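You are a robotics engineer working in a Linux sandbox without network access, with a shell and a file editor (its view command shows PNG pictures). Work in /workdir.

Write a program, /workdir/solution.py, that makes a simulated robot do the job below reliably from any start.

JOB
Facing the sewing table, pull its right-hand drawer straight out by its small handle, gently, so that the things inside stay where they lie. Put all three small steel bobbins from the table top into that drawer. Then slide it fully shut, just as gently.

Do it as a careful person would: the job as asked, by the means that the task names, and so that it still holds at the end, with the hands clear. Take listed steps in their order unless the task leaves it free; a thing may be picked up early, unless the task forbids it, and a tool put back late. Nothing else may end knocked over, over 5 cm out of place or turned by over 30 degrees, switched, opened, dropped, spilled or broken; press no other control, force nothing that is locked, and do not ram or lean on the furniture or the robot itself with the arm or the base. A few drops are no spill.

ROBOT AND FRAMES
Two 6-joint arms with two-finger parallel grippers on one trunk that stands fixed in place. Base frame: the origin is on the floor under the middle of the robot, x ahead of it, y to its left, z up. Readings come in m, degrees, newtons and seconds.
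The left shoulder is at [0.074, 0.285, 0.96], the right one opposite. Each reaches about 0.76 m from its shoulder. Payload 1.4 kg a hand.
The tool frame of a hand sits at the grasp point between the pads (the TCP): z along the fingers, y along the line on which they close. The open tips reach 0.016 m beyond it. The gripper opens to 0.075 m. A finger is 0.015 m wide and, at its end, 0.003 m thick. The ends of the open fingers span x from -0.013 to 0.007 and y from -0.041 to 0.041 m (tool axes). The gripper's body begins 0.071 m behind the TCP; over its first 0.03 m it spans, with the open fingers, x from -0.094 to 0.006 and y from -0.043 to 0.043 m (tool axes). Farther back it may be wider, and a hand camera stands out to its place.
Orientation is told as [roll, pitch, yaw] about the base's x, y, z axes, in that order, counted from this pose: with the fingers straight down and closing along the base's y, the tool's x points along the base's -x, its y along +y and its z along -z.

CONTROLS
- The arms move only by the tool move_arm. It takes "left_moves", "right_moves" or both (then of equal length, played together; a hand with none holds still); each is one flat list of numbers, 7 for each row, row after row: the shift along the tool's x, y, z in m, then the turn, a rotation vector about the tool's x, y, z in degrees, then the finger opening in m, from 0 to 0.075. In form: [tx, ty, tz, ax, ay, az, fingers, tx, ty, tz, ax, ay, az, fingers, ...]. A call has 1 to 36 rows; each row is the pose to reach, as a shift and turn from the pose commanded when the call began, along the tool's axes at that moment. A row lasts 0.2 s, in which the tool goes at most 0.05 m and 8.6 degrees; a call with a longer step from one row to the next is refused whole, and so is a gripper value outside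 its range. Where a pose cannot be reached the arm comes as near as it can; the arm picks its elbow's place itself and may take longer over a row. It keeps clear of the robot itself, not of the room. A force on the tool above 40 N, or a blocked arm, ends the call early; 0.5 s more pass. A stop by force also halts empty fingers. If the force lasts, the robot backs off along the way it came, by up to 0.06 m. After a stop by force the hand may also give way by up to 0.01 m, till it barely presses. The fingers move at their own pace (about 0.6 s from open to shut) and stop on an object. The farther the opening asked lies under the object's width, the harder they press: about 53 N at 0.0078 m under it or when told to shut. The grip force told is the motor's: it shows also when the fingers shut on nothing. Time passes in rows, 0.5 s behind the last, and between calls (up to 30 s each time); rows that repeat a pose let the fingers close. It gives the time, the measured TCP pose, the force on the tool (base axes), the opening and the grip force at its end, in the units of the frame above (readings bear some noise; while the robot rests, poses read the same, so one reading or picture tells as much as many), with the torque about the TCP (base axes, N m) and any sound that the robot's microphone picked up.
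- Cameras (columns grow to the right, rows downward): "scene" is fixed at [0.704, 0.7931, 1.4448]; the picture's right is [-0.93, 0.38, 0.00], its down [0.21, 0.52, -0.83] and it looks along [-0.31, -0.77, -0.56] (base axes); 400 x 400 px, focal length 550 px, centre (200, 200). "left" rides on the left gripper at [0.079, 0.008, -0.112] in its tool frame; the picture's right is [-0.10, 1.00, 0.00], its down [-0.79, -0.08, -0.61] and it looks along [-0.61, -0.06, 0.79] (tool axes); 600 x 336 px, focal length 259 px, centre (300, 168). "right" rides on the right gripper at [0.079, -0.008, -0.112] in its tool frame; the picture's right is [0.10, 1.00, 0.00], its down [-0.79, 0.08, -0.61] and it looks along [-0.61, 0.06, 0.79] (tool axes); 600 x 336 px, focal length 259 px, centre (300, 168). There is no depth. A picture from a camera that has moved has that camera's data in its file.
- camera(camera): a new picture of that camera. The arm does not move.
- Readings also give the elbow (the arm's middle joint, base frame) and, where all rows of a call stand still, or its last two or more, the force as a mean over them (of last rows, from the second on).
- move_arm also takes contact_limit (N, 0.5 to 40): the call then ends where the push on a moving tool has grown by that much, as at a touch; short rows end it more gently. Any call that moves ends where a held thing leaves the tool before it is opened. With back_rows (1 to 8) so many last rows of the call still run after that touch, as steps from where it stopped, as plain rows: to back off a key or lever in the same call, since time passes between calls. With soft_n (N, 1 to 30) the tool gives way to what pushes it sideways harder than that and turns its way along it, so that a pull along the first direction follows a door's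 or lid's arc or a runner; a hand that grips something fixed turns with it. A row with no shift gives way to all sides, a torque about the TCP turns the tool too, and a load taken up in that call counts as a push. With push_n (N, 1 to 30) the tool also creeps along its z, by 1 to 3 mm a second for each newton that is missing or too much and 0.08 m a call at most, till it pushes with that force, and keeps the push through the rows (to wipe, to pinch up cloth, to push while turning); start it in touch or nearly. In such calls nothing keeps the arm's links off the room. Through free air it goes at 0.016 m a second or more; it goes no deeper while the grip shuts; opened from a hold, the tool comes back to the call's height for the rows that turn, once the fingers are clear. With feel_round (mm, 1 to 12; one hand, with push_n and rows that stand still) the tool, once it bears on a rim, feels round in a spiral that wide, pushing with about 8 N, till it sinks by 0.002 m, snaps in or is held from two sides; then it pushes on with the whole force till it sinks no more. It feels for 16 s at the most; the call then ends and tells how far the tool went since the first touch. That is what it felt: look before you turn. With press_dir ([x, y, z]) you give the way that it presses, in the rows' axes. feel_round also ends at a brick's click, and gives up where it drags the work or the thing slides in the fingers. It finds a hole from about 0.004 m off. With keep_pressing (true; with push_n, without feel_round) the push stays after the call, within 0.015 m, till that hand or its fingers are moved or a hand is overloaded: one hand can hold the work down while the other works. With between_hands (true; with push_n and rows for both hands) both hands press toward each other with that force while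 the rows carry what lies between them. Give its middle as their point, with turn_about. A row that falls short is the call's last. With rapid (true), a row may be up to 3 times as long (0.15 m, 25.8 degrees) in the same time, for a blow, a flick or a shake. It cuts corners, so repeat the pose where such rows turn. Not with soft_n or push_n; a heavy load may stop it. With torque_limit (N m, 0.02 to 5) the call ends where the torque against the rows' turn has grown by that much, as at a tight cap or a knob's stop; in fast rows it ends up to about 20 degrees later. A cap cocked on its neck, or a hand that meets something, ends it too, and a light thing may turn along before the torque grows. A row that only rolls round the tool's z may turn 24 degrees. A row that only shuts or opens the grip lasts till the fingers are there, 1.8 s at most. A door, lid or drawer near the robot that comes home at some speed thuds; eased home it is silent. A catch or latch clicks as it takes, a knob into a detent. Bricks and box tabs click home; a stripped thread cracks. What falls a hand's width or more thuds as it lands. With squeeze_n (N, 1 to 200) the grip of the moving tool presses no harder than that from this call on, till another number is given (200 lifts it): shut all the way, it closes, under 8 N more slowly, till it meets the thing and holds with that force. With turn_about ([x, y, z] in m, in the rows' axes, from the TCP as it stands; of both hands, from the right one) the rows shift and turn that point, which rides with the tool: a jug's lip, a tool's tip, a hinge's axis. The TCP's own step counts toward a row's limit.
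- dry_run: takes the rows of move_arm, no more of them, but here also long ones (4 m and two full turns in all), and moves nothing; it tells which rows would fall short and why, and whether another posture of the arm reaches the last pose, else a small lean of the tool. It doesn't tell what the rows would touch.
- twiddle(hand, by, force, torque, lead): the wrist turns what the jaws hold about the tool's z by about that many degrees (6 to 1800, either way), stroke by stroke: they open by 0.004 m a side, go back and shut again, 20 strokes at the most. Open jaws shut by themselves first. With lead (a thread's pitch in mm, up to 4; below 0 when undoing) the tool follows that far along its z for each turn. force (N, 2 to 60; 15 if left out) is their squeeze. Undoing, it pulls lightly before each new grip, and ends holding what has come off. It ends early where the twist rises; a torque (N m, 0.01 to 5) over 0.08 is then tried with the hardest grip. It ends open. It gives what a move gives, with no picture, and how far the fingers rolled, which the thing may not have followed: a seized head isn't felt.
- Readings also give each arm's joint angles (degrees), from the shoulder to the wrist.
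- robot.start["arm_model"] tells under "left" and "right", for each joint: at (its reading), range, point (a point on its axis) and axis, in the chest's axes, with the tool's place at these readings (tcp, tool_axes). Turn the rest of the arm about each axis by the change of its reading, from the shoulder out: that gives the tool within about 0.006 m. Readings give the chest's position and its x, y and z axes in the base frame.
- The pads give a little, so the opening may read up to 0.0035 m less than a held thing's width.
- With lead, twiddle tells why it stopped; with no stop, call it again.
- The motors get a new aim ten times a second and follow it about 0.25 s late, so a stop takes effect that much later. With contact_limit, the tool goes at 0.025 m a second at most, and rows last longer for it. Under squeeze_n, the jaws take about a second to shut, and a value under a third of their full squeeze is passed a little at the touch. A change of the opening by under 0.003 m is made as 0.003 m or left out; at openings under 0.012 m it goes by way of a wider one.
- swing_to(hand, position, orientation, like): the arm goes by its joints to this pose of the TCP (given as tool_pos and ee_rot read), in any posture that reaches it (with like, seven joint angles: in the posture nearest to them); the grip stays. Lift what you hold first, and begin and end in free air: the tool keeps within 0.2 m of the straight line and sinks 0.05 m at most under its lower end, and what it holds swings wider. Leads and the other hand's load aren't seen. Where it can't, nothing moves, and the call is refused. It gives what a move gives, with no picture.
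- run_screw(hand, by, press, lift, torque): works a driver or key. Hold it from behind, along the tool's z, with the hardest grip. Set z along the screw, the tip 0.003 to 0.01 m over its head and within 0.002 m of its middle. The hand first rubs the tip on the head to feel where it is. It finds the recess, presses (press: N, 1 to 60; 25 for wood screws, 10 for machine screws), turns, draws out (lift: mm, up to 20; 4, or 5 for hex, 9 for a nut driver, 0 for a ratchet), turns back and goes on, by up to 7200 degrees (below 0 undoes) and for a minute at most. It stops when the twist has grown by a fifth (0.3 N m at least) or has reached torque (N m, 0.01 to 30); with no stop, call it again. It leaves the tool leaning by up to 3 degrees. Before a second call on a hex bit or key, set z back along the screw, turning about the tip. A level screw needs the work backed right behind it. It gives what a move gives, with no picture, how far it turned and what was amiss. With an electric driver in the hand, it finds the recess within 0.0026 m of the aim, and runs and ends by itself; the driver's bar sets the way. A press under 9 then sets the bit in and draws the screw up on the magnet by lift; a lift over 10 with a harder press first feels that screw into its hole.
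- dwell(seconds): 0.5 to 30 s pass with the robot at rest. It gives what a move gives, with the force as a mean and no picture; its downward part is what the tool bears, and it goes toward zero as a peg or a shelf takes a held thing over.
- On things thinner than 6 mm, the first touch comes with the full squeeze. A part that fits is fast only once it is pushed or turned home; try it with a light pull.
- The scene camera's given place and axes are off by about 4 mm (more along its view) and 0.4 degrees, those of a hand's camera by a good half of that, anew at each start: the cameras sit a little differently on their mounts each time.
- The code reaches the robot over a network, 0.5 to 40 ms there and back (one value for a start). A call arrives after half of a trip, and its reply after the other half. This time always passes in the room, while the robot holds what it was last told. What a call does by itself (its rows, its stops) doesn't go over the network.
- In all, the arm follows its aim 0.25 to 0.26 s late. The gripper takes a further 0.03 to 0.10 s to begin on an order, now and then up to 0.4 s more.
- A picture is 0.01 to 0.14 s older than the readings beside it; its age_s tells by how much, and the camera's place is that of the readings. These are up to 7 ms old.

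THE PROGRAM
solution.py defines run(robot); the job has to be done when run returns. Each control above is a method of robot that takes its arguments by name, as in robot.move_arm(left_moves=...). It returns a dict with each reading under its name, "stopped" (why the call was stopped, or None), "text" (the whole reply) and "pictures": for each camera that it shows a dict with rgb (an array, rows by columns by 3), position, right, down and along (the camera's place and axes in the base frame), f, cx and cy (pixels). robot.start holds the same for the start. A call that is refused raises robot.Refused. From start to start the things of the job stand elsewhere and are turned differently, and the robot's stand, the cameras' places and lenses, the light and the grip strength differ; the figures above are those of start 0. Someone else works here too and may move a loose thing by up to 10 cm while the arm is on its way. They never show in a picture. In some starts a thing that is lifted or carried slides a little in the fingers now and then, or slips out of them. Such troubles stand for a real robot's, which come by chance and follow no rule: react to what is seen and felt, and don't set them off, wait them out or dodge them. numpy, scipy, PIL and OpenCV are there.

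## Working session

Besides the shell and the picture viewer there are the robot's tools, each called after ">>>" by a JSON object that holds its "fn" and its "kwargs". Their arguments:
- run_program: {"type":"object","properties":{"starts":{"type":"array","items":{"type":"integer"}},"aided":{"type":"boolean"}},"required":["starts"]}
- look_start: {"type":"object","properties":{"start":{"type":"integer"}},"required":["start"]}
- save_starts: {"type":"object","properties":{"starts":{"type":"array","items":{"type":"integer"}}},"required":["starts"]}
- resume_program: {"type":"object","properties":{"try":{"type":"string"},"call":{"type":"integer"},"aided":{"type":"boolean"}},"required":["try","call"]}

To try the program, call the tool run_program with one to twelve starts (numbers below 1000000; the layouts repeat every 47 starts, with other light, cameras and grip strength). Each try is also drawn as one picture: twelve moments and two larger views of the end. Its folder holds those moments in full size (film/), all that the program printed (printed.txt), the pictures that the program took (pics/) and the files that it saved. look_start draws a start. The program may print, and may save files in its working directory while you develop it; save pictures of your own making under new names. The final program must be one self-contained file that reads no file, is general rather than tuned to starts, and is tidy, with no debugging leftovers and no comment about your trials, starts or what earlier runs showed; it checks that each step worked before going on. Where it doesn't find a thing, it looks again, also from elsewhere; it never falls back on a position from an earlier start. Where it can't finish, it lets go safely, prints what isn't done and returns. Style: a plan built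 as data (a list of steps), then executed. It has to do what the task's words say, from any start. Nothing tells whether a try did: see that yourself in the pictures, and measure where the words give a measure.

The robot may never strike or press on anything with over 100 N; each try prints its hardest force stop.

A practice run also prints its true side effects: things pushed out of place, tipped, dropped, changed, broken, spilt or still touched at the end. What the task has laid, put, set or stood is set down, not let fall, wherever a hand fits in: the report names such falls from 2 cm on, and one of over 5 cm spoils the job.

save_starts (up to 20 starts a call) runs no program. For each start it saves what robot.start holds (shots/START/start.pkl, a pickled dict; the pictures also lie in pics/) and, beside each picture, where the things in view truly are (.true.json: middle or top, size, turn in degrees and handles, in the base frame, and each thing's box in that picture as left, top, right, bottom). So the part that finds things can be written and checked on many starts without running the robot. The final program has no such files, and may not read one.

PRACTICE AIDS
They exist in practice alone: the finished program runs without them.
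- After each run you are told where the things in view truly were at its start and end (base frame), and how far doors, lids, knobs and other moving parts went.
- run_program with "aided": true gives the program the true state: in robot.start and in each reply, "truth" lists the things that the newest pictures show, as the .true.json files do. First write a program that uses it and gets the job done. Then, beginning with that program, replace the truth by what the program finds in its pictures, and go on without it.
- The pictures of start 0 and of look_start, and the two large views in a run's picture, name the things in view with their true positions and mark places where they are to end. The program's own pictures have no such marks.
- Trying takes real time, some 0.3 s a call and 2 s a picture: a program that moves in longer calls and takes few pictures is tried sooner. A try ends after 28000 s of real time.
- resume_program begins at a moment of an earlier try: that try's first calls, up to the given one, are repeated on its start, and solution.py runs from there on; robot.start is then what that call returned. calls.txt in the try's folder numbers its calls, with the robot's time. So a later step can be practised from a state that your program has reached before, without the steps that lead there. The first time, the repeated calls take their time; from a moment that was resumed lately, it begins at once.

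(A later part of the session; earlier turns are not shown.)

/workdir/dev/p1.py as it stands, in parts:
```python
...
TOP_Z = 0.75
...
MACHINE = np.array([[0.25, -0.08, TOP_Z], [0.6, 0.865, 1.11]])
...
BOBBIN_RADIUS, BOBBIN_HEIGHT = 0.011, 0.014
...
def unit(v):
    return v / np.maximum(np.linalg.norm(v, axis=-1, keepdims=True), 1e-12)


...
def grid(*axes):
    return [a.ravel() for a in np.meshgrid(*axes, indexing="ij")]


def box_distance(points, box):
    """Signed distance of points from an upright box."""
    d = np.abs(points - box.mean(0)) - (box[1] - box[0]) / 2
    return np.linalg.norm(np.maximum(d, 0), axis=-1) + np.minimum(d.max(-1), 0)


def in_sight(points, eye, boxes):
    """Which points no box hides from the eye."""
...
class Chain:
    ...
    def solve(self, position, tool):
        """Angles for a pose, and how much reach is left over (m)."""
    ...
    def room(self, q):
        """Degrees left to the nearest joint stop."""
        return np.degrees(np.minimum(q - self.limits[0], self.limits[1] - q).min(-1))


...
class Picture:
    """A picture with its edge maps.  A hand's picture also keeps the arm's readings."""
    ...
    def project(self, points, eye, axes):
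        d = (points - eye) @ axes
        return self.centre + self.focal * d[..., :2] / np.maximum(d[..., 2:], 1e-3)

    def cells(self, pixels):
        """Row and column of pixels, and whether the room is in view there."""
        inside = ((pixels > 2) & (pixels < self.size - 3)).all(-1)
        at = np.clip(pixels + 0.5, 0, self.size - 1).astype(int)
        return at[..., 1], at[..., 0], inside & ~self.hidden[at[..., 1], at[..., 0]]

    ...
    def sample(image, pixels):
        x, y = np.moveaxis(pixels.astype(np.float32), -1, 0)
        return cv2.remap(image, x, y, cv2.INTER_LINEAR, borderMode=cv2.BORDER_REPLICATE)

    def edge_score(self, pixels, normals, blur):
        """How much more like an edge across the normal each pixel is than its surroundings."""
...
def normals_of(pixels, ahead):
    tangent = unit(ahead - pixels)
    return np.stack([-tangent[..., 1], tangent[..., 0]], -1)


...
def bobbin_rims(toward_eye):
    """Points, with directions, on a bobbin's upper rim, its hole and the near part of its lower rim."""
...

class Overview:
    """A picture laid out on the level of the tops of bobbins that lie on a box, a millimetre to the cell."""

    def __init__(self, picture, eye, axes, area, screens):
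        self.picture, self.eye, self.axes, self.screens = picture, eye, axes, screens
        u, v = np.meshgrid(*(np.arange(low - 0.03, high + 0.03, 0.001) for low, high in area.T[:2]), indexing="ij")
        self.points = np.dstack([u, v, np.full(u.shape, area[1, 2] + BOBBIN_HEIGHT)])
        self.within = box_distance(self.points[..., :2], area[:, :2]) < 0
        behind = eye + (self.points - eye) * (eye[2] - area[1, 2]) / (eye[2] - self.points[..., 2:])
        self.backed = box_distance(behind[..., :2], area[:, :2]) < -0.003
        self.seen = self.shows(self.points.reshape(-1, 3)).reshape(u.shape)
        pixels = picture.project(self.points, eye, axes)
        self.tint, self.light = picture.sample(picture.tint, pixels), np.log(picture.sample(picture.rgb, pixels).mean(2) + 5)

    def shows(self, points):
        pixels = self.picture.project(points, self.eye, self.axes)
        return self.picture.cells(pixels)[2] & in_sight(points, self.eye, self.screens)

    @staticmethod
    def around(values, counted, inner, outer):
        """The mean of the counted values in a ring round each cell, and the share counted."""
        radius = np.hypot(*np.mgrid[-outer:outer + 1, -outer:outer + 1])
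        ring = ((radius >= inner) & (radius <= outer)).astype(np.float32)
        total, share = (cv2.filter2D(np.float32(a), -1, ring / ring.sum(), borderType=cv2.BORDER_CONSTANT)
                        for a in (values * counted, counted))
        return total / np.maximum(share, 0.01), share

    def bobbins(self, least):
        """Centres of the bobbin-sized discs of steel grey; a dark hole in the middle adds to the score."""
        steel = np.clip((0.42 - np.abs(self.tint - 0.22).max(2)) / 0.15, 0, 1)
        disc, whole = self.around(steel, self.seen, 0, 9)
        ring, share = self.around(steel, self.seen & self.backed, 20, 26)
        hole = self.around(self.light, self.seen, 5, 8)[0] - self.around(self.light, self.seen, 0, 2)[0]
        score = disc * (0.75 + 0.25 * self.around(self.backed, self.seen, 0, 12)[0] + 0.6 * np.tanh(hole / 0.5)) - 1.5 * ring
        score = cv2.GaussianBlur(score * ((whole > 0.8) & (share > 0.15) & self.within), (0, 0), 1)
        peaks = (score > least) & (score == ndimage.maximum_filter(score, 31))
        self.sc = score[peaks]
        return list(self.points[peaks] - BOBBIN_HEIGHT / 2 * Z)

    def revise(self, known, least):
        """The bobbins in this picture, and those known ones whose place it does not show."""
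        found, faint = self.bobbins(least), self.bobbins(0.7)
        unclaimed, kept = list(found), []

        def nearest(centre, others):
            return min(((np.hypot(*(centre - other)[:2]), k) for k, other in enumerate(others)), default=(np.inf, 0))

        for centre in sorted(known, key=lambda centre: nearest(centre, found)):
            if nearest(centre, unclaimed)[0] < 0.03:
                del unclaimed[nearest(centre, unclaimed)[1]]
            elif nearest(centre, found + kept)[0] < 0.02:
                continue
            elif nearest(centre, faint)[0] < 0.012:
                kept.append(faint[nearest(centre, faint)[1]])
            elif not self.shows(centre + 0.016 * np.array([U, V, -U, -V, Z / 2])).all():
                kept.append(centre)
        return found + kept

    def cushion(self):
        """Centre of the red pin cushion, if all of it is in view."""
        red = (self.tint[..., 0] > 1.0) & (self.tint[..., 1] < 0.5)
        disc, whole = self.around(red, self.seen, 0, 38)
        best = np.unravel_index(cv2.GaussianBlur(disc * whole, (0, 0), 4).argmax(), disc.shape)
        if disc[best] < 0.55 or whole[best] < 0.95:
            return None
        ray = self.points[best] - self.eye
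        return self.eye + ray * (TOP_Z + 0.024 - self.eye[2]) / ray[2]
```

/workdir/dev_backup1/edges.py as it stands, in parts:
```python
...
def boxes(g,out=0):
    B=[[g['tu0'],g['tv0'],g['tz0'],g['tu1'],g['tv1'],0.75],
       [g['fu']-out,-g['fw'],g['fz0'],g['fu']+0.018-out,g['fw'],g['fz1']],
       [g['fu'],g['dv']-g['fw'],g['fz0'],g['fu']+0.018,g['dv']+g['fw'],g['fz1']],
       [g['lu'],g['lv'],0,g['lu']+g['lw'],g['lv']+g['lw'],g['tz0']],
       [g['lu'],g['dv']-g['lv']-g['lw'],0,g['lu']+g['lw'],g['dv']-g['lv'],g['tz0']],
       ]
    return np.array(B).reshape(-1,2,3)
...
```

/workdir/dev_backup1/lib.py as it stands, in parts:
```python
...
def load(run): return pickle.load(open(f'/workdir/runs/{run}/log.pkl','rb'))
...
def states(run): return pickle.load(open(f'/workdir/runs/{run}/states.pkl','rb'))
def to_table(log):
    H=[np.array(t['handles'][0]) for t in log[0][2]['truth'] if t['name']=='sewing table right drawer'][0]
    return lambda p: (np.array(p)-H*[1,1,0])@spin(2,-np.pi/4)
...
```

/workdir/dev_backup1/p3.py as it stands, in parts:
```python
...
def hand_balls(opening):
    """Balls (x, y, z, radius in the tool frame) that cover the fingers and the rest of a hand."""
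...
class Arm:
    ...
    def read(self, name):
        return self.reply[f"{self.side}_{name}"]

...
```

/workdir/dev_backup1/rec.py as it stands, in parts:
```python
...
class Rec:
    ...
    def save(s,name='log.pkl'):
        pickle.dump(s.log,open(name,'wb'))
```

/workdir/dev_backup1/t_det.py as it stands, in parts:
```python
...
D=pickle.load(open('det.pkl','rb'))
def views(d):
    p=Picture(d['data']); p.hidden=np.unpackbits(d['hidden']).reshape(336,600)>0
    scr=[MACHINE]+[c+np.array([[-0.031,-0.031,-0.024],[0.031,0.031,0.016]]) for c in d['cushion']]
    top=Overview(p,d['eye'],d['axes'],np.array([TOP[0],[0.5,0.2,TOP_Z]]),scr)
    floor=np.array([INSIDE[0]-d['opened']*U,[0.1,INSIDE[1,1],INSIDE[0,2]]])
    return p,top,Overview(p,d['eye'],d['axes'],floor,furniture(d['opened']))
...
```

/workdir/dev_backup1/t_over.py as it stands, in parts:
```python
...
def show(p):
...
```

```bash
cd /workdir/dev && python - <<'E'
from lib import *
d=pickle.load(open(f'../shots/34/start.pkl','rb')); job=Job(types.SimpleNamespace(start=d)); a=job.picker; ch=a.chain
print('max horizontal reach of lowest tip point (tip 10 mm over table) / body gap, by dip (rows) and roll')
for op in (0.0,0.075):
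  print('opening',op)
  for dip in (12,16,20,24,28,32,36,40,44):
    row=[]
    for roll in (0,20,40,60,75,90,110):
        f,b=hand_balls(op); best=0; g=0
        for hd in (-10,-5,0,5,10):
            t=aim(hd,dip,roll); P=f[:,:3]@t.T; k=(P[:6,2]-f[:6,3]).argmin(); low=P[k]-f[k,3]*Z
            r=np.arange(.6,.85,.002); pos=ch.base*[1,1,0]+r[:,None]*U+.76*Z-low
            q,sp=ch.solve(pos,t); bend=np.degrees(q[:,2]+np.pi/2-ch.KINK); ok=(sp>.0005)&(bend>8)&(ch.room(q)>3)
            if ok.any() and r[ok].max()>best: best=r[ok].max(); g=((b[:,:3]@t.T)[:,2]-b[:,3]).min()-low[2]+.01; gf=(P[:,2]-f[:,3]).min()-low[2]+.01
        row.append('%3.0f/%3.0f/%3.0f'%(best*1e3,g*1e3,gf*1e3))
    print(dip,*row,sep='   ')
E
grep -n "bear\|bobbin" ../runs/016_start81/trace.txt | sed -n 8,30p | sed 's/  */ /g' | cut -c1-150
```

```text
max horizontal reach of lowest tip point (tip 10 mm over table) / body gap, by dip (rows) and roll
opening 0.0
12   762/-55/ 10   764/-53/ 10   766/-41/ 10   768/-21/ 10   768/-21/  7   766/-26/  4   764/-49/-13
16   758/-45/ 10   758/-42/ 10   762/-31/ 10   764/-12/ 10   766/-14/ 10   766/-18/  8   766/-41/ -8
20   752/-34/ 10   752/-32/ 10   756/-20/ 10   760/ -2/ 10   764/ -7/ 10   764/-11/ 10   766/-33/ -2
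24   744/-23/ 10   744/-21/ 10   750/-10/ 10   754/  7/ 10   758/  1/ 10   760/ -3/ 10   764/-25/  3
28   734/-12/ 10   736/-10/ 10   740/  1/ 10   748/ 15/ 10   752/  8/ 10   756/  4/ 10   760/-17/  9
32   722/ -1/ 10   724/  1/ 10   730/ 11/ 10   738/ 22/ 10   744/ 15/ 10   748/ 12/ 10   754/ -8/ 10
36   710/  9/ 10   712/ 12/ 10   720/ 21/ 10   728/ 29/ 10   736/ 23/ 10   740/ 19/ 10   746/  0/ 10
40   696/ 20/ 10   700/ 22/ 10   706/ 32/ 10   716/ 35/ 10   724/ 30/ 10   730/ 26/ 10   736/  8/ 10
44   682/ 31/ 10   684/ 33/ 10   692/ 42/ 10   704/ 42/ 10   712/ 37/ 10   720/ 33/ 10   726/ 17/ 10
opening 0.075
12   766/-55/ 10   764/-40/ 10   762/-17/ 10   764/ 10/ 10   766/ 14/  7   766/ 11/  4   768/-14/-13
16   762/-45/ 10   758/-30/ 10   756/ -8/ 10   758/ 20/ 10   762/ 21/ 10   764/ 18/  8   766/ -7/ -8
20   756/-34/ 10   750/-20/ 10   748/  2/ 10   752/ 29/ 10   756/ 27/ 10   758/ 24/ 10   762/  0/ -2
24   748/-23/ 10   742/ -9/ 10   738/ 12/ 10   742/ 37/ 10   748/ 34/ 10   750/ 31/ 10   756/  7/  3
28   738/-12/ 10   730/  1/ 10   728/ 22/ 10   732/ 43/ 10   738/ 40/ 10   742/ 37/ 10   750/ 15/  9
32   726/ -1/ 10   718/ 12/ 10   716/ 31/ 10   720/ 49/ 10   726/ 46/ 10   732/ 43/ 10   740/ 22/ 10
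36   714/  9/ 10   706/ 22/ 10   702/ 41/ 10   706/ 55/ 10   714/ 52/ 10   720/ 49/ 10   730/ 29/ 10
40   702/ 20/ 10   692/ 32/ 10   688/ 50/ 10   692/ 60/ 10   700/ 58/ 10   708/ 55/ 10   720/ 35/ 10
44   686/ 31/ 10   676/ 42/ 10   672/ 59/ 10   678/ 65/ 10   686/ 63/ 10   694/ 60/ 10   706/ 42/ 10
30:#32 bobbin 0.77 [ 95.7 -241.9] [ 95. -242.4]
44:#44 bobbin 0.72 [ 276. -176.] [ 277.5 -178.5]
47:#46 bobbin 0.68 [ 277.5 -178.5] [ 277.8 -179.1]
51:While trying to put bobbin 2 of 3 in: the bobbin is not in the fingers.
58:#55 bobbin 0.81 [ 277. -179.] [ 277.3 -179.8]
61:#57 bobbin 0.81 [ 277.3 -179.8] [ 277.7 -179.7]
76:#70 bobbin 0.79 [ 319. -112.] [ 318.1 -111.4]
79:#72 bobbin 0.58 [ 318.1 -111.4] [ 318.7 -111.5]
83:#76 bear [-0. -0. -6.] f [-0. -0. -1.5] at [ 313.3 -120.3 774.8] F [-2.3 -1.4 0.9] rot [-0.3 0.7 0. ]
84:#77 bear [-56.6 -56.6 0. ] f [-0. -0. -1.5] at [ 248.9 -181. 759.4] F [ 4.8 6.1 -2.8] rot [-1.7 2.1 0.1]
91:#83 bobbin 0.75 [ 315. -114.] [ 318.6 -113.9]
94:#85 bobbin 0.62 [ 318.6 -113.9] [ 320.8 -113. ]
98:#89 bear [-0. -0. -6.] f [-0. -0. -1.5] at [ 313.1 -119.3 777.7] F [-5.8 -6.9 4.4] rot [-0.4 0.4 -0. ]
99:#90 bear [-56.6 -56.6 0. ] f [-0. -0. -1.5] at [ 249.7 -181.2 762. ] F [ 4.6 3.5 -1.5] rot [-1.9 1.8 -0.1]
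121:#106 bobbin 0.83 [ 320. -110.] [ 320. -112.6]
124:#108 bobbin 0.72 [ 320. -112.6] [ 320.5 -112. ]
128:#112 bear [-0. -0. -6.] f [-0. -0. -1.5] at [ 312.3 -117.5 778.2] F [-5.1 -6.1 2.7] rot [-0.1 0.3 0.3]
129:#113 bear [-56.6 -56.6 0. ] f [-0. -0. -1.5] at [ 248.2 -178.6 763. ] F [ 3.8 3.5 -2.6] rot [-1.9 2.1 0.5]
139:#121 bobbin 0.77 [ 321. -108.] [ 320. -111.8]
142:#123 bobbin 0.62 [ 320. -111.8] [ 320.7 -111.2]
146:#127 bear [-0. -0. -6.] f [-0. -0. -1.5] at [ 312.9 -116.4 777.4] F [-8.6 -9.5 4.1] rot [-0.3 0.4 0.1]
147:#128 bear [-56.6 -56.6 0. ] f [-0. -0. -1.5] at [ 249.7 -177.6 762.6] F [ 3.7 3.8 -2.9] rot [-1.6 1.9 0.1]
157:#136 bobbin 0.87 [ 321. -107.] [ 320.5 -111.5]
```

```bash
cd /workdir/dev && python - <<'E'
from lib import *
from PIL import Image
ims=[]
for run in ['011_start47','011_start62','016_start48','016_start50','016_start57','016_start58','016_start64','016_start81']:
    log=load(run); S=states(run); job=Job(types.SimpleNamespace(start=log[0][2]))
    k=[s for s in S if s['side']=='right' and len(s['stowed'])>=1][0]
    ims.append(np.asarray(log[k['i']][2]['pictures']['right']['rgb'],np.uint8))
    T=to_table(log); print(run,[(t['name'],(T(t['centre'])*1e3).round()) for t in log[k['i']][2]['truth'] if t['centre'][2]<.74 and t['centre'][2]>.6 and 'drawer' not in t['name']])
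Image.fromarray(np.vstack([np.hstack(ims[k:k+2]) for k in range(0,8,2)])).save('/tmp/a.png')
E
```

```text
Traceback (most recent call last):
  File "<stdin>", line 5, in <module>
  File "/workdir/dev/lib.py", line 16, in states
    def states(run): return pickle.load(open(f'/workdir/runs/{run}/states.pkl','rb'))
                                        ~~~~^^^^^^^^^^^^^^^^^^^^^^^^^^^^^^^^^^^^^^^^
FileNotFoundError: [Errno 2] No such file or directory: '/workdir/runs/011_start47/states.pkl'
```

View /tmp/a.png

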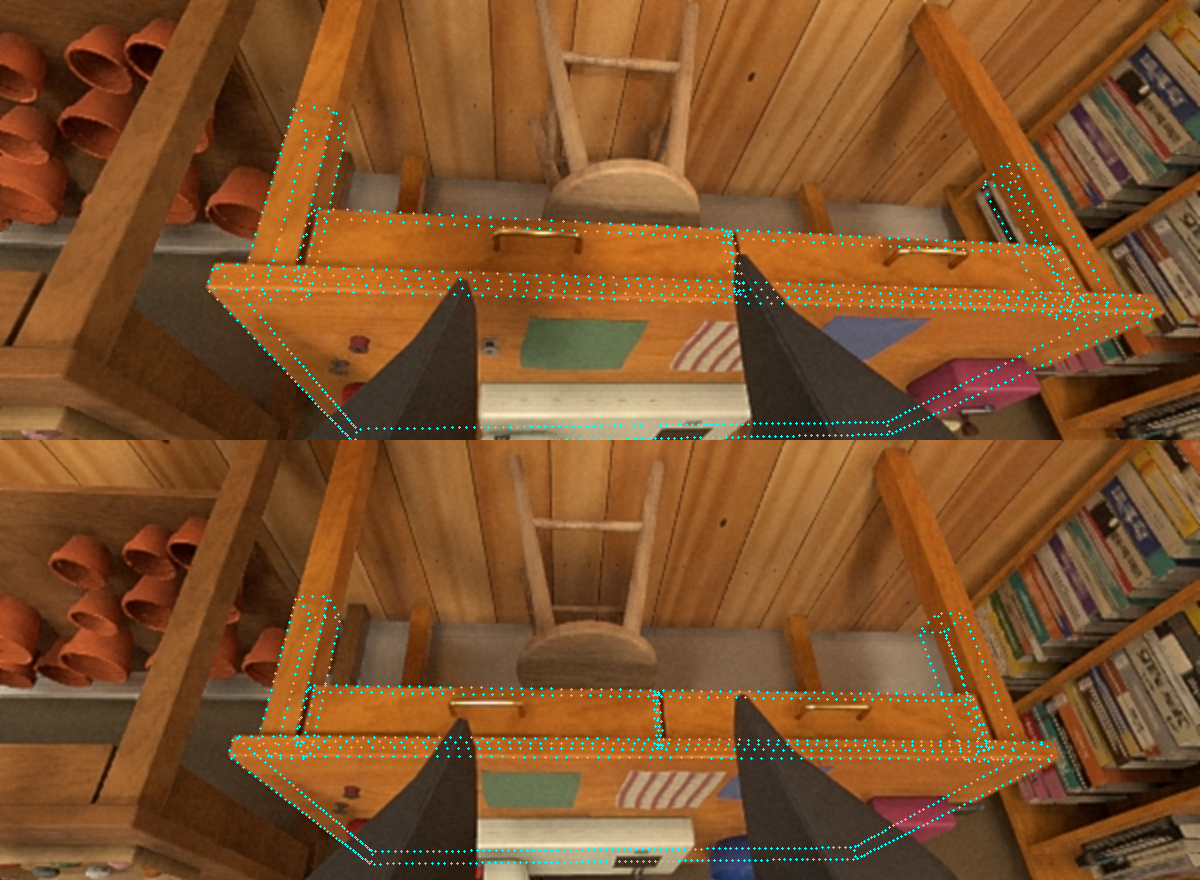

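```bash
cd /workdir/dev && python - <<'E'
from lib import *
from PIL import Image
ims=[]
for run in ['016_start48','016_start50','016_start57','016_start58','016_start64','016_start81']:
    log=load(run); S=states(run)
    k=[s for s in S if s['side']=='right' and len(s['stowed'])>=2][0]
    ims.append(np.asarray(log[k['i']][2]['pictures']['right']['rgb'],np.uint8))
    T=to_table(log); print(run,[(t['name'],(T(t['centre'])*1e3).round()) for t in log[k['i']][2]['truth'] if t['centre'][2]<.74 and t['centre'][2]>.6 and 'drawer' not in t['name']], (np.array(k['stowed'])*1e3).round().tolist())
Image.fromarray(np.vstack([np.hstack(ims[k:k+2]) for k in range(0,6,2)])).save('/tmp/a.png')
E
```

```text
Traceback (most recent call last):
  File "<stdin>", line 8, in <module>
KeyError: 'centre'
```

View /tmp/a.png

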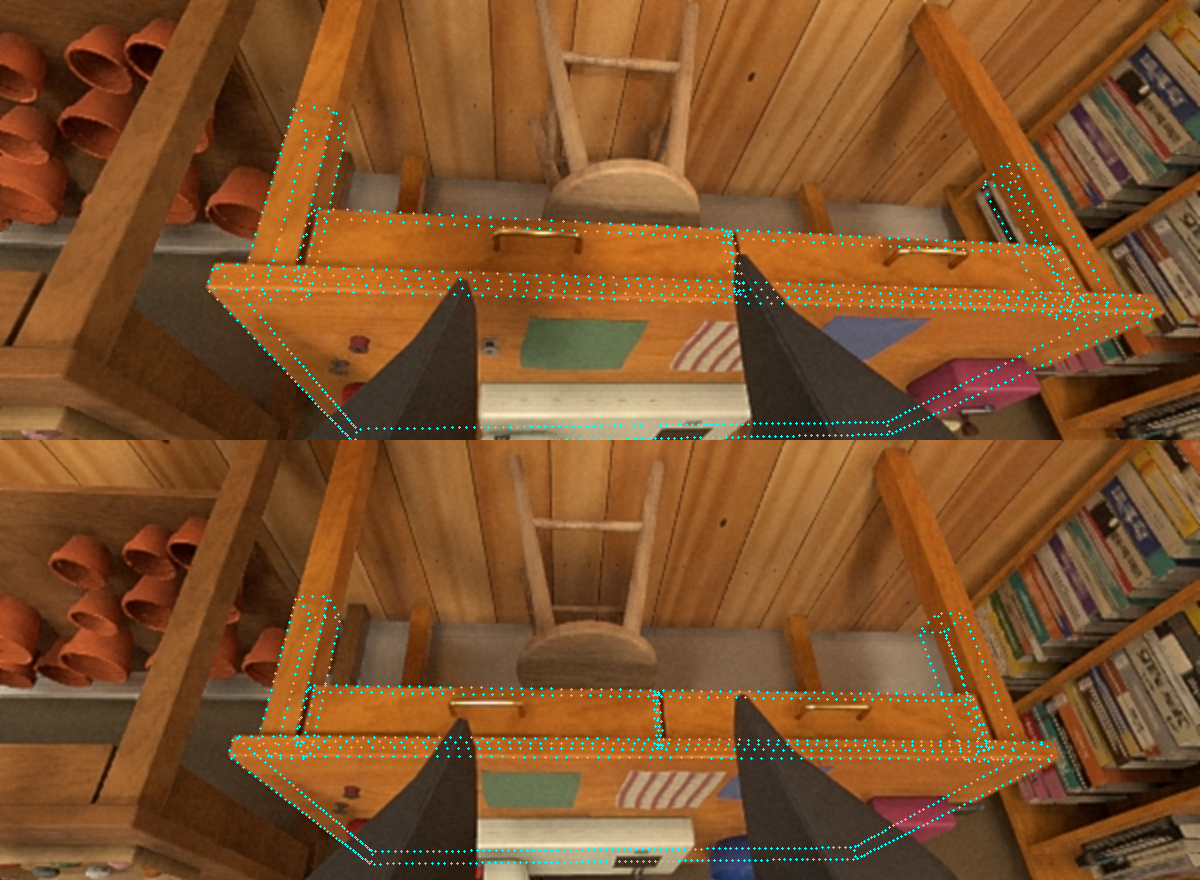

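```bash
cd /workdir/dev && python - <<'E'
from lib import *
from PIL import Image
ims=[]
for run in ['016_start48','016_start50','016_start57','016_start58','016_start64','016_start81']:
    log=load(run); S=states(run)
    k=[s for s in S if s['side']=='right' and len(s['stowed'])>=2][0]
    ims.append(np.asarray(log[k['i']][2]['pictures']['right']['rgb'],np.uint8))
    T=to_table(log); print(run,[(t['name'],(T(t['centre'])*1e3).round()) for t in log[k['i']][2]['truth'] if 'centre' in t and t['centre'][2]<.74 and t['centre'][2]>.6 and 'drawer' not in t['name']], (np.array(k['stowed'])*1e3).round().tolist())
Image.fromarray(np.vstack([np.hstack(ims[k:k+2]) for k in range(0,6,2)])).save('/tmp/b.png')
E
```

```text
016_start48 [('bobbin', array([ -68., -150.,  644.])), ('bobbin', array([-106., -199.,  644.])), ('yellow cloth square', array([ -68., -112.,  637.])), ('orange cloth square', array([ 122., -112.,  637.])), ('purple cloth square', array([-68., 107., 637.]))] [[-73.0, -160.0, 648.0], [-111.0, -195.0, 654.0]]
016_start50 [('bobbin', array([ -72., -141.,  644.])), ('bobbin', array([-91., -82., 645.])), ('yellow cloth square', array([ -64., -112.,  637.])), ('purple cloth square', array([-64., 108., 637.])), ('orange cloth square', array([ 125., -112.,  637.])), ('pink cloth square', array([125., 108., 637.]))] [[-74.0, -134.0, 643.0], [-91.0, -78.0, 650.0]]
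016_start57 [('bobbin', array([ -81., -132.,  645.])), ('bobbin', array([-74., -59., 645.])), ('yellow cloth square', array([ -64., -112.,  637.])), ('purple cloth square', array([-64., 107., 637.])), ('orange cloth square', array([ 127., -112.,  637.])), ('pink cloth square', array([127., 108., 637.]))] [[-80.0, -127.0, 643.0], [-77.0, -57.0, 651.0]]
016_start58 [('bobbin', array([-102., -178.,  645.])), ('bobbin', array([ -81., -136.,  645.])), ('yellow cloth square', array([ -60., -112.,  637.])), ('orange cloth square', array([ 129., -112.,  637.])), ('purple cloth square', array([-60., 108., 637.])), ('pink cloth square', array([130., 107., 637.]))] [[-84.0, -128.0, 643.0], [-105.0, -175.0, 653.0]]
016_start64 [('bobbin', array([ -66., -125.,  644.])), ('bobbin', array([-105., -155.,  645.])), ('yellow cloth square', array([ -64., -112.,  637.])), ('orange cloth square', array([ 125., -112.,  637.])), ('purple cloth square', array([-64., 108., 637.])), ('pink cloth square', array([126., 107., 637.]))] [[-66.0, -116.0, 643.0], [-108.0, -153.0, 653.0]]
016_start81 [('bobbin', array([-64., -44., 645.])), ('bobbin', array([ -66., -123.,  644.])), ('purple cloth square', array([-74., 108., 637.])), ('orange cloth square', array([ 116., -112.,  637.])), ('pink cloth square', array([116., 107., 637.]))] [[-69.0, -118.0, 643.0], [-78.0, -56.0, 654.0]]
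```

View /tmp/b.png

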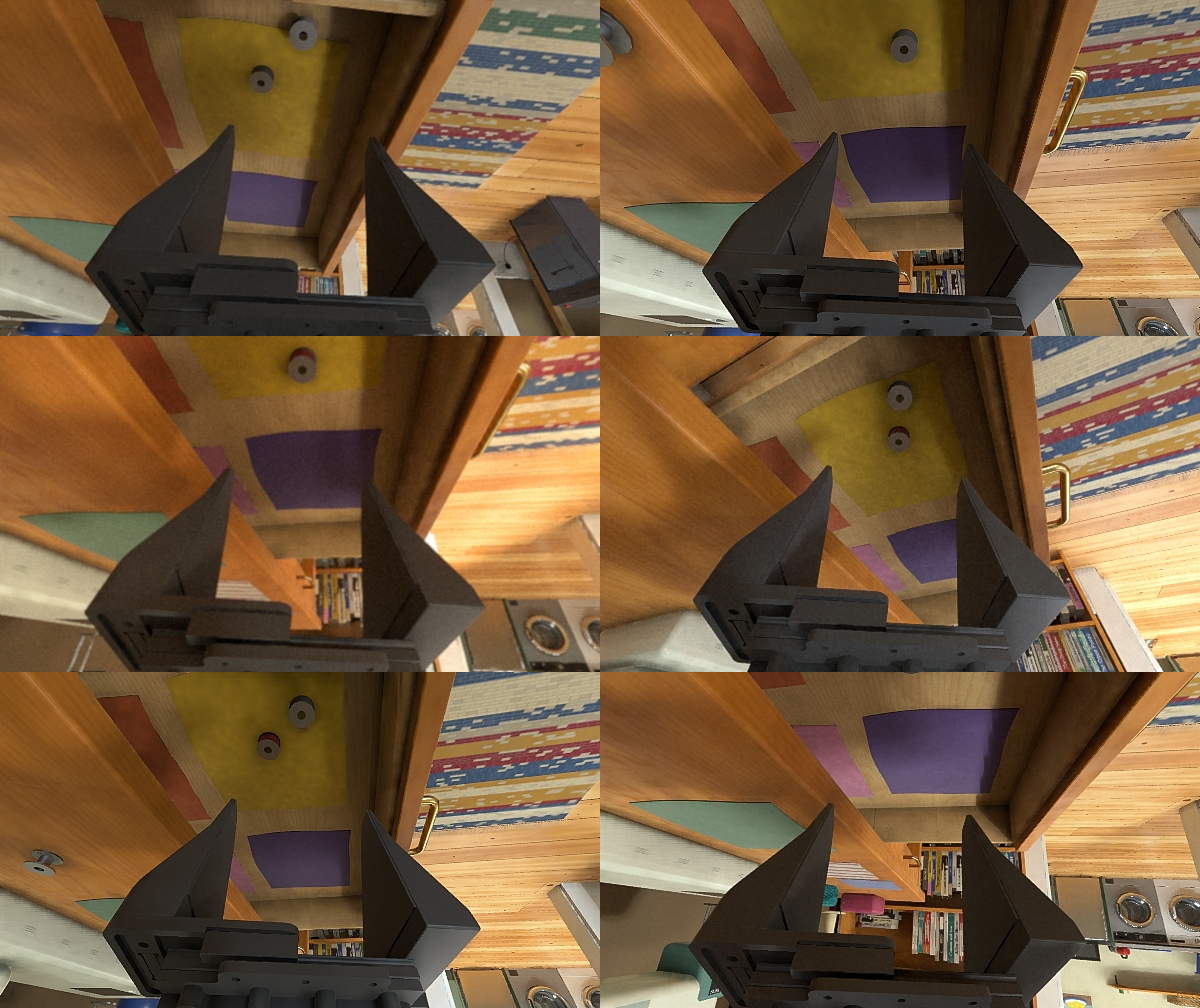

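```bash
cd /workdir/dev && python - <<'E'
s=open('p1.py').read()
i=s.index('class Overview:')
s=s[:i]+'''class Overview:
    """A picture laid out on the level of the tops of bobbins that lie on a box, a millimetre to the cell."""

    SURE, LIKELY = 2.4, 1.3

    def __init__(self, picture, eye, axes, area, screens):
        self.picture, self.eye, self.axes, self.screens = picture, eye, axes, screens
        u, v = np.meshgrid(*(np.arange(low - 0.03, high + 0.03, 0.001) for low, high in area.T[:2]), indexing="ij")
        self.points = np.dstack([u, v, np.full(u.shape, area[1, 2] + BOBBIN_HEIGHT)])
        self.within = box_distance(self.points[..., :2], area[:, :2]) < 0
        behind = eye + (self.points - eye) * (eye[2] - area[1, 2]) / (eye[2] - self.points[..., 2:])
        self.backed = box_distance(behind[..., :2], area[:, :2]) < -0.003
        self.seen = self.shows(self.points.reshape(-1, 3)).reshape(u.shape)
        pixels = picture.project(self.points, eye, axes)
        self.tint, self.light = picture.sample(picture.tint, pixels), np.log(picture.sample(picture.rgb, pixels).mean(2) + 5)

    def shows(self, points):
        """Which points are in view, and seen steeply enough from above for their distance."""
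        ray = self.eye - points
        plain = ray[:, 2] > 0.15 * np.linalg.norm(ray, axis=1) + 0.6 * (ray ** 2).sum(1)
        pixels = self.picture.project(points, self.eye, self.axes)
        return plain & self.picture.cells(pixels)[2] & in_sight(points, self.eye, self.screens)

    @staticmethod
    def around(values, counted, inner, outer):
        """The mean of the counted values in a ring round each cell, and the share counted."""
        radius = np.hypot(*np.mgrid[-outer:outer + 1, -outer:outer + 1])
        ring = ((radius >= inner) & (radius <= outer)).astype(np.float32)
        total, share = (cv2.filter2D(np.float32(a), -1, ring / ring.sum(), borderType=cv2.BORDER_CONSTANT)
                        for a in (values * counted, counted))
        return total / np.maximum(share, 0.01), share

    def fit_rims(self, centre):
        """How well a bobbin's rims fit the picture near this place, and where they fit best."""
        rims, offsets = bobbin_rims(self.eye - centre), np.arange(-6, 7) * 0.001
        centres = centre + np.column_stack(grid(offsets, offsets, [0]))
        pixels, ahead = (self.picture.project(centres[:, None] + rims[:, :3] + step * rims[:, 3:], self.eye, self.axes)
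                         for step in (0, 0.002))
        fit = self.picture.edge_score(pixels, normals_of(pixels, ahead), 1).mean(1)
        return fit.max(), centres[fit.argmax()]

    def bobbins(self):
        """Scores and centres of the bobbin-sized discs of steel grey, the best first.
        A dark hole in the middle and round rims add to the score."""
        steel = np.clip((0.42 - np.abs(self.tint - 0.22).max(2)) / 0.15, 0, 1)
        disc, whole = self.around(steel, self.seen, 0, 9)
        ring, share = self.around(steel, self.seen & self.backed, 20, 26)
        hole = self.around(self.light, self.seen, 5, 8)[0] - self.around(self.light, self.seen, 0, 2)[0]
        score = disc * (0.75 + 0.25 * self.around(self.backed, self.seen, 0, 12)[0] + 0.6 * np.tanh(hole / 0.5)) - 1.5 * ring
        score = cv2.GaussianBlur(score * ((whole > 0.8) & (share > 0.15) & self.within), (0, 0), 1)
        peaks = (score > 0.3) & (score == ndimage.maximum_filter(score, 21))
        fits = [self.fit_rims(top - BOBBIN_HEIGHT / 2 * Z) for top in self.points[peaks]]
        found = []
        for total, centre in sorted(((colour + 5 * fit, centre) for colour, (fit, centre) in zip(score[peaks], fits)),
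                                    key=lambda entry: -entry[0]):
            if all(np.linalg.norm(centre - other) > 0.02 for _, other in found):
                found.append((total, centre))
        return found
'''
open('p1.py','w').write(s)
E
cat > t_feat.py <<'E'
from t_det import *
X=[]; miss=[]
for k,d in enumerate(D):
    if d['opened']<.2 or d['eye'][2]<.77: continue
    p,top,dr=views(d)
    for name,o,bs in (('top',top,[b for b in d['bobbins'] if b[2]>.7]),('dr',dr,[b for b in d['bobbins'] if b[2]<.7])):
        f=o.bobbins()
        for s,c in f:
            e=min([np.hypot(*(c-b)[:2]) for b in bs],default=1)
            X.append([e<(.012 if name=='top' else .017),s,o.fit_rims(c)[0],np.degrees(np.arcsin(unit(d['eye']-c)[2])),np.linalg.norm(d['eye']-c),k,e*1e3,name=='top',*c[:2]])
        for b in bs:
            if o.shows(b+0.016*np.array([U,V,-U,-V,Z/2])).all() and not any(np.hypot(*(c-b)[:2])<.017 for s,c in f): miss.append((k,name,b,np.degrees(np.arcsin(unit(d['eye']-b)[2])).round()))
X=np.array(X); t=X[:,0]>0
print(t.sum(),(~t).sum(),'err',np.percentile(X[t&(X[:,7]>0),6],[50,90,100]),np.percentile(X[t,1],[0,5,25,50]))
print(X[t][np.argsort(X[t,1])[:12],1:]); print(X[~t][np.argsort(-X[~t,1])[:12],1:]); print(miss)
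E
python t_feat.py
```

```text
149 600 err [ 3.55  7.01 11.4 ] [0.82 1.82 3.71 4.14]
[[  0.82   0.15  54.35   0.48 104.     8.75   0.    -0.06  -0.11]
 [  1.42   0.2   54.46   0.47 100.     6.24   0.    -0.06  -0.12]
 [  1.53   0.31  25.65   0.26   1.     7.92   1.     0.26  -0.18]
 [  1.57   0.22  17.55   0.15  31.     5.7    1.     0.3   -0.15]
 [  1.71   0.23  54.66   0.47  96.     4.9    0.    -0.06  -0.12]
 [  1.73   0.22  54.66   0.47 112.     6.25   0.    -0.06  -0.12]
 [  1.73   0.25  51.29   0.24   3.     9.65   0.    -0.07  -0.14]
 [  1.79   0.24  54.65   0.47 108.     5.86   0.    -0.06  -0.12]
 [  1.86   0.29  65.93   0.31  20.     5.92   0.    -0.07  -0.14]
 [  1.88   0.26  54.31   0.47  88.     4.98   0.    -0.06  -0.12]
 [  2.55   0.58  31.97   0.19  76.     5.94   1.     0.28  -0.18]
 [  2.75   0.45  18.28   0.23  77.     8.66   1.     0.32  -0.12]]
[[  2.71   0.33  31.38   0.17  66.    13.63   1.     0.14  -0.11]
 [  2.67   0.3   32.92   0.31  63.    18.34   1.     0.14  -0.12]
 [  2.5    0.28  31.47   0.32  60.    22.44   1.     0.14  -0.13]
 [  2.45   0.28  30.56   0.15   2.    26.25   1.     0.16  -0.23]
 [  2.45   0.27  30.29   0.14   5.    24.19   1.     0.15  -0.22]
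 [  2.42   0.27  28.68   0.28  64.    22.34   1.     0.14  -0.13]
 [  2.28   0.25  26.58   0.29  61.    37.1    1.     0.13  -0.14]
 [  2.08   0.25  32.29   0.27  27.    26.41   1.     0.28  -0.17]
 [  1.96   0.23  30.29   0.14  80.    28.14   1.     0.26  -0.2 ]
 [  1.87   0.25  50.68   0.25  32.    17.15   0.    -0.07   0.04]
 [  1.86   0.19  33.39   0.14   2.    23.28   1.     0.21  -0.28]
 [  1.85   0.17  37.68   0.21  15.   110.04   1.     0.04  -0.33]]
[]
```

```bash
cd /workdir/dev && cat > t_show.py <<'E'
from t_det import *
from PIL import Image
ims=[]
for a in sys.argv[1:]:
    k,u,v,z=a.split(':'); d=D[int(k)]; p,top,dr=views(d); o=top if z=='t' else dr; c0=np.array([float(u),float(v),.757 if z=='t' else .643])
    x,y=p.project(c0,d['eye'],d['axes']).astype(int); h=45; S=3
    im=cv2.resize(np.pad(p.rgb.astype(np.uint8),((h,h),(h,h),(0,0)))[y:y+2*h,x:x+2*h],None,fx=S,fy=S,interpolation=cv2.INTER_CUBIC).copy()
    P=lambda c: tuple(((p.project(c+.007*Z,d['eye'],d['axes'])-[x-h,y-h]+.5)*S).astype(int).tolist())
    for s,c in o.bobbins():
        if s>1.2: cv2.circle(im,P(c),2,(255,255,0),-1); cv2.putText(im,'%.1f'%s,P(c),0,.45,(255,255,0),1)
    for b in d['bobbins']: cv2.circle(im,P(b),2,(0,255,0),-1)
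    cv2.putText(im,f"{k} {d['run'][9:]} #{d['i']}",(3,12),0,.45,(255,255,255),1); ims.append(im)
while len(ims)%4: ims.append(0*ims[0])
Image.fromarray(np.vstack([np.hstack(ims[k:k+4]) for k in range(0,len(ims),4)])).save('/tmp/c.png')
E
python t_show.py 66:.14:-.11:t 63:.14:-.12:t 60:.14:-.13:t 61:.13:-.14:t 2:.16:-.23:t 27:.28:-.17:t 1:.26:-.18:t 31:.3:-.15:t 15:.04:-.33:t 32:-.07:.04:d 3:-.07:-.14:d 100:-.06:-.12:d
```

```text
Traceback (most recent call last):
  File "/workdir/dev/t_show.py", line 7, in <module>
    im=cv2.resize(np.pad(p.rgb.astype(np.uint8),((h,h),(h,h),(0,0)))[y:y+2*h,x:x+2*h],None,fx=S,fy=S,interpolation=cv2.INTER_CUBIC).copy()
       ~~~~~~~~~~^^^^^^^^^^^^^^^^^^^^^^^^^^^^^^^^^^^^^^^^^^^^^^^^^^^^^^^^^^^^^^^^^^^^^^^^^^^^^^^^^^^^^^^^^^^^^^^^^^^^^^^^^^^^^^^^^^
cv2.error: OpenCV(4.12.0) /io/opencv/modules/imgproc/src/resize.cpp:4208: error: (-215:Assertion failed) !ssize.empty() in function 'resize'
```

View /tmp/c.png

```text
The path /tmp/c.png does not exist. Please provide a valid path.
```

```bash
cd /workdir/dev && sed -i 's/x,y=p.project(c0,d\[.eye.\],d\[.axes.\]).astype(int)/x,y=np.clip(p.project(c0,d["eye"],d["axes"]).astype(int),0,[599,335])/' t_show.py && python t_show.py 66:.14:-.11:t 63:.14:-.12:t 60:.14:-.13:t 61:.13:-.14:t 2:.16:-.23:t 27:.28:-.17:t 1:.26:-.18:t 31:.3:-.15:t 15:.04:-.33:t 32:-.07:.04:d 3:-.07:-.14:d 100:-.06:-.12:d && echo ok
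```

```text
ok
```

View /tmp/c.png

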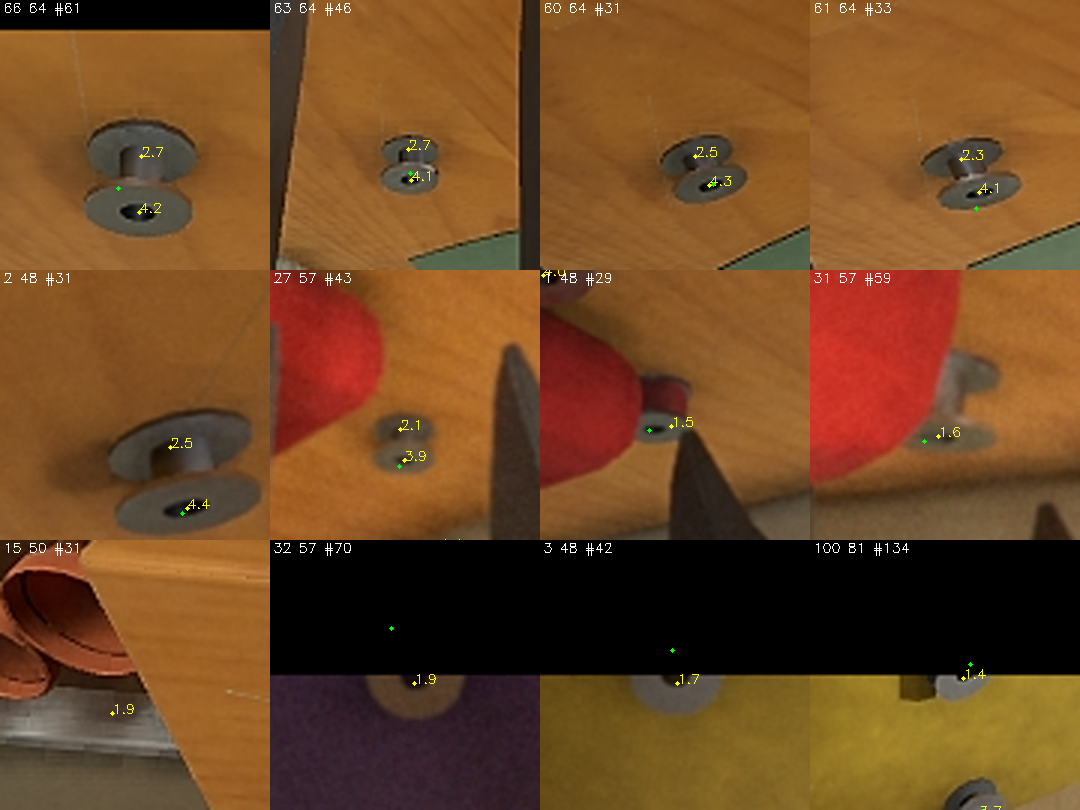

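```bash
cd /workdir/dev && python - <<'E'
s=open('p1.py').read()
i=s.index('        found = []\n        for total')
s=s[:i]+'''        ranked = sorted(((colour + 5 * fit, centre) for colour, (fit, centre) in zip(score[peaks], fits)), key=lambda hit: -hit[0])
        found, taken = [], []
        for total, centre in ranked:
            if nearest(centre, taken)[0] > 0.02:
                found.append((total, centre))
                foot = centre + (self.eye - centre) * BOBBIN_HEIGHT / (self.eye - centre)[2]
                taken += [centre, (centre + 2 * foot) / 3]
        return found

    def revise(self, known, least):
        """The bobbins in this picture, and those known ones whose place it does not show."""
        hits = self.bobbins()
        found, faint = ([centre for score, centre in hits if score > limit] for limit in (least, self.LIKELY))
        unclaimed, kept = list(found), []
        for centre in sorted(known, key=lambda centre: nearest(centre, found)):
            if nearest(centre, unclaimed)[0] < 0.03:
                del unclaimed[nearest(centre, unclaimed)[1]]
            elif nearest(centre, found + kept)[0] < 0.02:
                continue
            elif nearest(centre, faint)[0] < 0.015:
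                kept.append(faint[nearest(centre, faint)[1]])
            elif not self.shows(centre + 0.02 * np.array([U, V, -U, -V, Z / 2])).all():
                kept.append(centre)
        return found + kept


class Cushion:
    """Gathers from all pictures where the red pin cushion lies, which the hand has to keep clear of."""

    HALF = np.array([0.031, 0.031, 0.02])

    def __init__(self):
        u, v = np.meshgrid(np.arange(0.02, 0.56, 0.002), np.arange(-0.33, 0.1, 0.002), indexing="ij")
        self.points, self.red = np.dstack([u, v, np.full(u.shape, TOP_Z + self.HALF[2])]), np.zeros(u.shape)
        self.boxes = []

    def see(self, picture, eye, axes):
        if eye[2] < TOP_Z + 0.07:
            return
        row, column, seen = picture.cells(picture.project(self.points, eye, axes))
        seen &= in_sight(self.points.reshape(-1, 3), eye, [MACHINE]).reshape(seen.shape)
        red = (picture.tint[row, column, 0] > 1.0) & (picture.tint[row, column, 1] < 0.5)
        self.red += seen * np.where(red, 0.4 * (1 - self.red), 0.6 * (-0.5 - self.red))
        score = cv2.GaussianBlur(cv2.blur(self.red, (25, 25)), (0, 0), 3)
        centre = self.points[np.unravel_index(score.argmax(), score.shape)]
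        self.boxes = [np.array([centre - self.HALF, centre + self.HALF])] if score.max() > 0.1 else []
'''
s=s.replace('''def box_distance(points, box):''','''def nearest(point, others):
    """The level distance to the nearest of some other points, and its index."""
    return min(((np.hypot(*(point - other)[:2]), k) for k, other in enumerate(others)), default=(np.inf, 0))


def box_distance(points, box):''').replace('SURE, LIKELY = 2.4, 1.3','SURE, LIKELY = 2.4, 1.2')
open('p1.py','w').write(s)
E
python t_feat.py | tail -13 | head -7; cat > t_cu.py <<'E'
from t_det import *
run=None
for k,d in enumerate(D):
    if d['run']!=run: run=d['run']; c=Cushion(); print(); print(run,end=' '); n=0; tr=[x['cushion'][0] for x in D if x['run']==run and x['cushion']][0]; print((tr*1e3).round(),end=' ')
    p=Picture(d['data']); p.hidden=np.unpackbits(d['hidden']).reshape(336,600)>0; c.see(p,d['eye'],d['axes']); n+=1
    if n<16: print('-' if not c.boxes else '%d,%d'%tuple((c.boxes[0].mean(0)-tr)[:2]*1e3),end=' ')
E
python t_cu.py
```

```text
[[  1.87   0.25  50.68   0.25  32.    17.15   0.    -0.07   0.04]
 [  1.85   0.17  37.68   0.21  15.   110.04   1.     0.04  -0.33]
 [  1.61   0.15  41.01   0.26  14.   111.95   1.     0.08  -0.34]
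 [  1.55   0.22  29.25   0.48   0.    93.46   1.     0.26  -0.09]
 [  1.5    0.14  19.32   0.22   7.    85.95   1.     0.26  -0.1 ]
 [  1.46   0.17  20.39   0.26  66.    93.35   1.     0.24  -0.08]
 [  1.45   0.19  28.92   0.45  90.   252.83   1.     0.19   0.11]

016_start48 [ 281. -238.  770.] -9,-6 -11,-4 -13,-2 -13,-2 -9,1 -9,1 -9,1 -5,1 -5,1 4,1 6,1 8,1 8,1 
016_start50 [ 282. -237.  770.] -10,-3 -14,0 -14,0 -14,0 -10,0 -14,-1 -14,-1 -12,0 -12,0 -12,0 
016_start57 [ 282. -237.  770.] -14,0 -14,-3 -14,-5 -14,-5 -14,-3 -14,0 -14,0 -8,4 -8,4 -8,4 
016_start58 [ 281. -238.  770.] - - - -17,-2 -11,0 -11,5 -7,3 -7,3 -7,3 -7,3 -7,3 -7,3 -7,3 -7,3 -7,3 
016_start64 [ 281. -238.  770.] - - - -15,-4 -9,-2 -15,-4 -15,-4 -9,-2 -7,0 -7,0 -7,1 -7,1 -7,1 -7,1 -7,1 
016_start81 [ 283. -238.  770.] -4,-2 -4,0 -4,0 -4,0 1,0 5,1 9,0 13,0 13,0 13,0 13,0 13,0 13,0 13,0 13,0 
```

```bash
cd /workdir/dev && cat > t_cu2.py <<'E'
from t_det import *
from PIL import Image
rows=[]; run=None
for k,d in enumerate(D):
    if d['run']!=run: run=d['run']; c=Cushion(); n=0; tr=[x['cushion'][0] for x in D if x['run']==run and x['cushion']][0]; rows.append([])
    p=Picture(d['data']); p.hidden=np.unpackbits(d['hidden']).reshape(336,600)>0; c.see(p,d['eye'],d['axes']); n+=1
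    if n in (1,2,4,6,8,10):
        i,j=int((tr[0]-.02)/.002),int((tr[1]+.33)/.002); im=cv2.resize(np.uint8(np.clip(c.red[i-40:i+40,j-40:j+40]*160+90,0,255)),None,fx=2,fy=2,interpolation=cv2.INTER_NEAREST); cv2.circle(im,(80,80),29,255,1); rows[-1].append(im)
Image.fromarray(np.vstack([np.hstack(r) for r in rows])).save('/tmp/c.png')
E
python t_cu2.py
```

```text
(no output)
```

View /tmp/c.png

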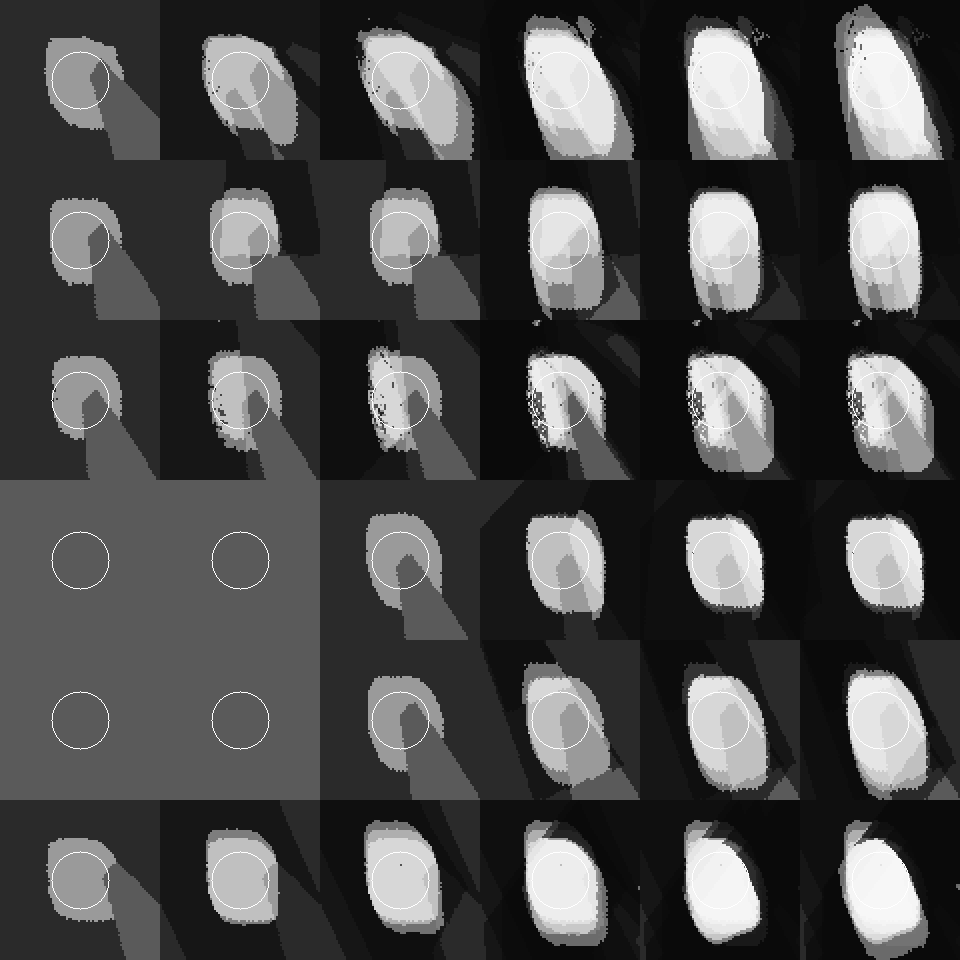

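```bash
cd /workdir/dev && python - <<'E'
s=open('p1.py').read()
i=s.index('    def see(self, picture, eye, axes):')
s=s[:i]+'''    def see(self, picture, eye, axes):
        """A place belongs to the cushion if it looks red both low down and high up."""
        if eye[2] < TOP_Z + 0.07:
            return
        points = self.points + np.array([-0.015, 0.015])[:, None, None, None] * Z
        row, column, seen = picture.cells(picture.project(points, eye, axes))
        seen &= in_sight(self.points.reshape(-1, 3), eye, [MACHINE]).reshape(self.red.shape)
        red = (picture.tint[row, column, 0] > 0.9) & (picture.tint[row, column, 1] < 0.5)
        self.red += np.where((seen & ~red).any(0), 0.5 * (-0.5 - self.red), seen.any(0) * 0.7 * (1 - self.red))
        score = cv2.GaussianBlur(cv2.blur(self.red, (25, 25)), (0, 0), 4)
        centre = self.points[np.unravel_index(score.argmax(), score.shape)]
        self.boxes = [np.array([centre - self.HALF, centre + self.HALF])] if score.max() > 0.1 else []
'''
open('p1.py','w').write(s)
E
python t_cu.py; python - <<'E'
import json,glob,numpy as np,pickle
L=pickle.load(open('/workdir/dev/layouts.pkl','rb')); c=np.cos(np.pi/4); out=set()
for s in range(47):
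    for f in glob.glob(f'/workdir/shots/{s}/pics/*.true.json'):
        T=json.load(open(f)); T=T if isinstance(T,list) else T.get('things',[])
        for t in T:
            if t['name']=='pin cushion':
                d=np.array(t['centre'])-L[s][0]; out.add((round((d[0]-d[1])*c,2),round((d[0]+d[1])*c,2)))
print(out)
E
```

```text
016_start48 [ 281. -238.  770.] -1,3 0,1 0,1 0,1 0,1 0,3 0,3 4,3 4,3 4,-2 2,1 4,3 4,3 
016_start50 [ 282. -237.  770.] -2,0 9,4 9,4 9,4 5,2 9,4 9,4 7,2 9,2 9,2 
016_start57 [ 282. -237.  770.] -4,2 -4,2 0,0 0,0 0,0 0,-1 0,-1 -2,0 -2,0 -2,0 
016_start58 [ 281. -238.  770.] - - - -1,1 -1,1 -3,3 -3,1 -3,1 -3,1 -3,1 -3,1 -3,1 -3,1 -3,1 -1,1 
016_start64 [ 281. -238.  770.] - - - -1,1 8,5 4,3 4,3 4,3 8,7 8,7 6,7 6,7 6,7 6,7 6,7 
016_start81 [ 283. -238.  770.] -2,5 -8,0 -8,0 -8,0 -8,-6 -8,-6 -4,-6 -6,-8 -4,-8 -4,-8 -2,-6 1,-2 9,-6 11,-6 11,-6 {(np.float64(0.28), np.float64(-0.24))}
```

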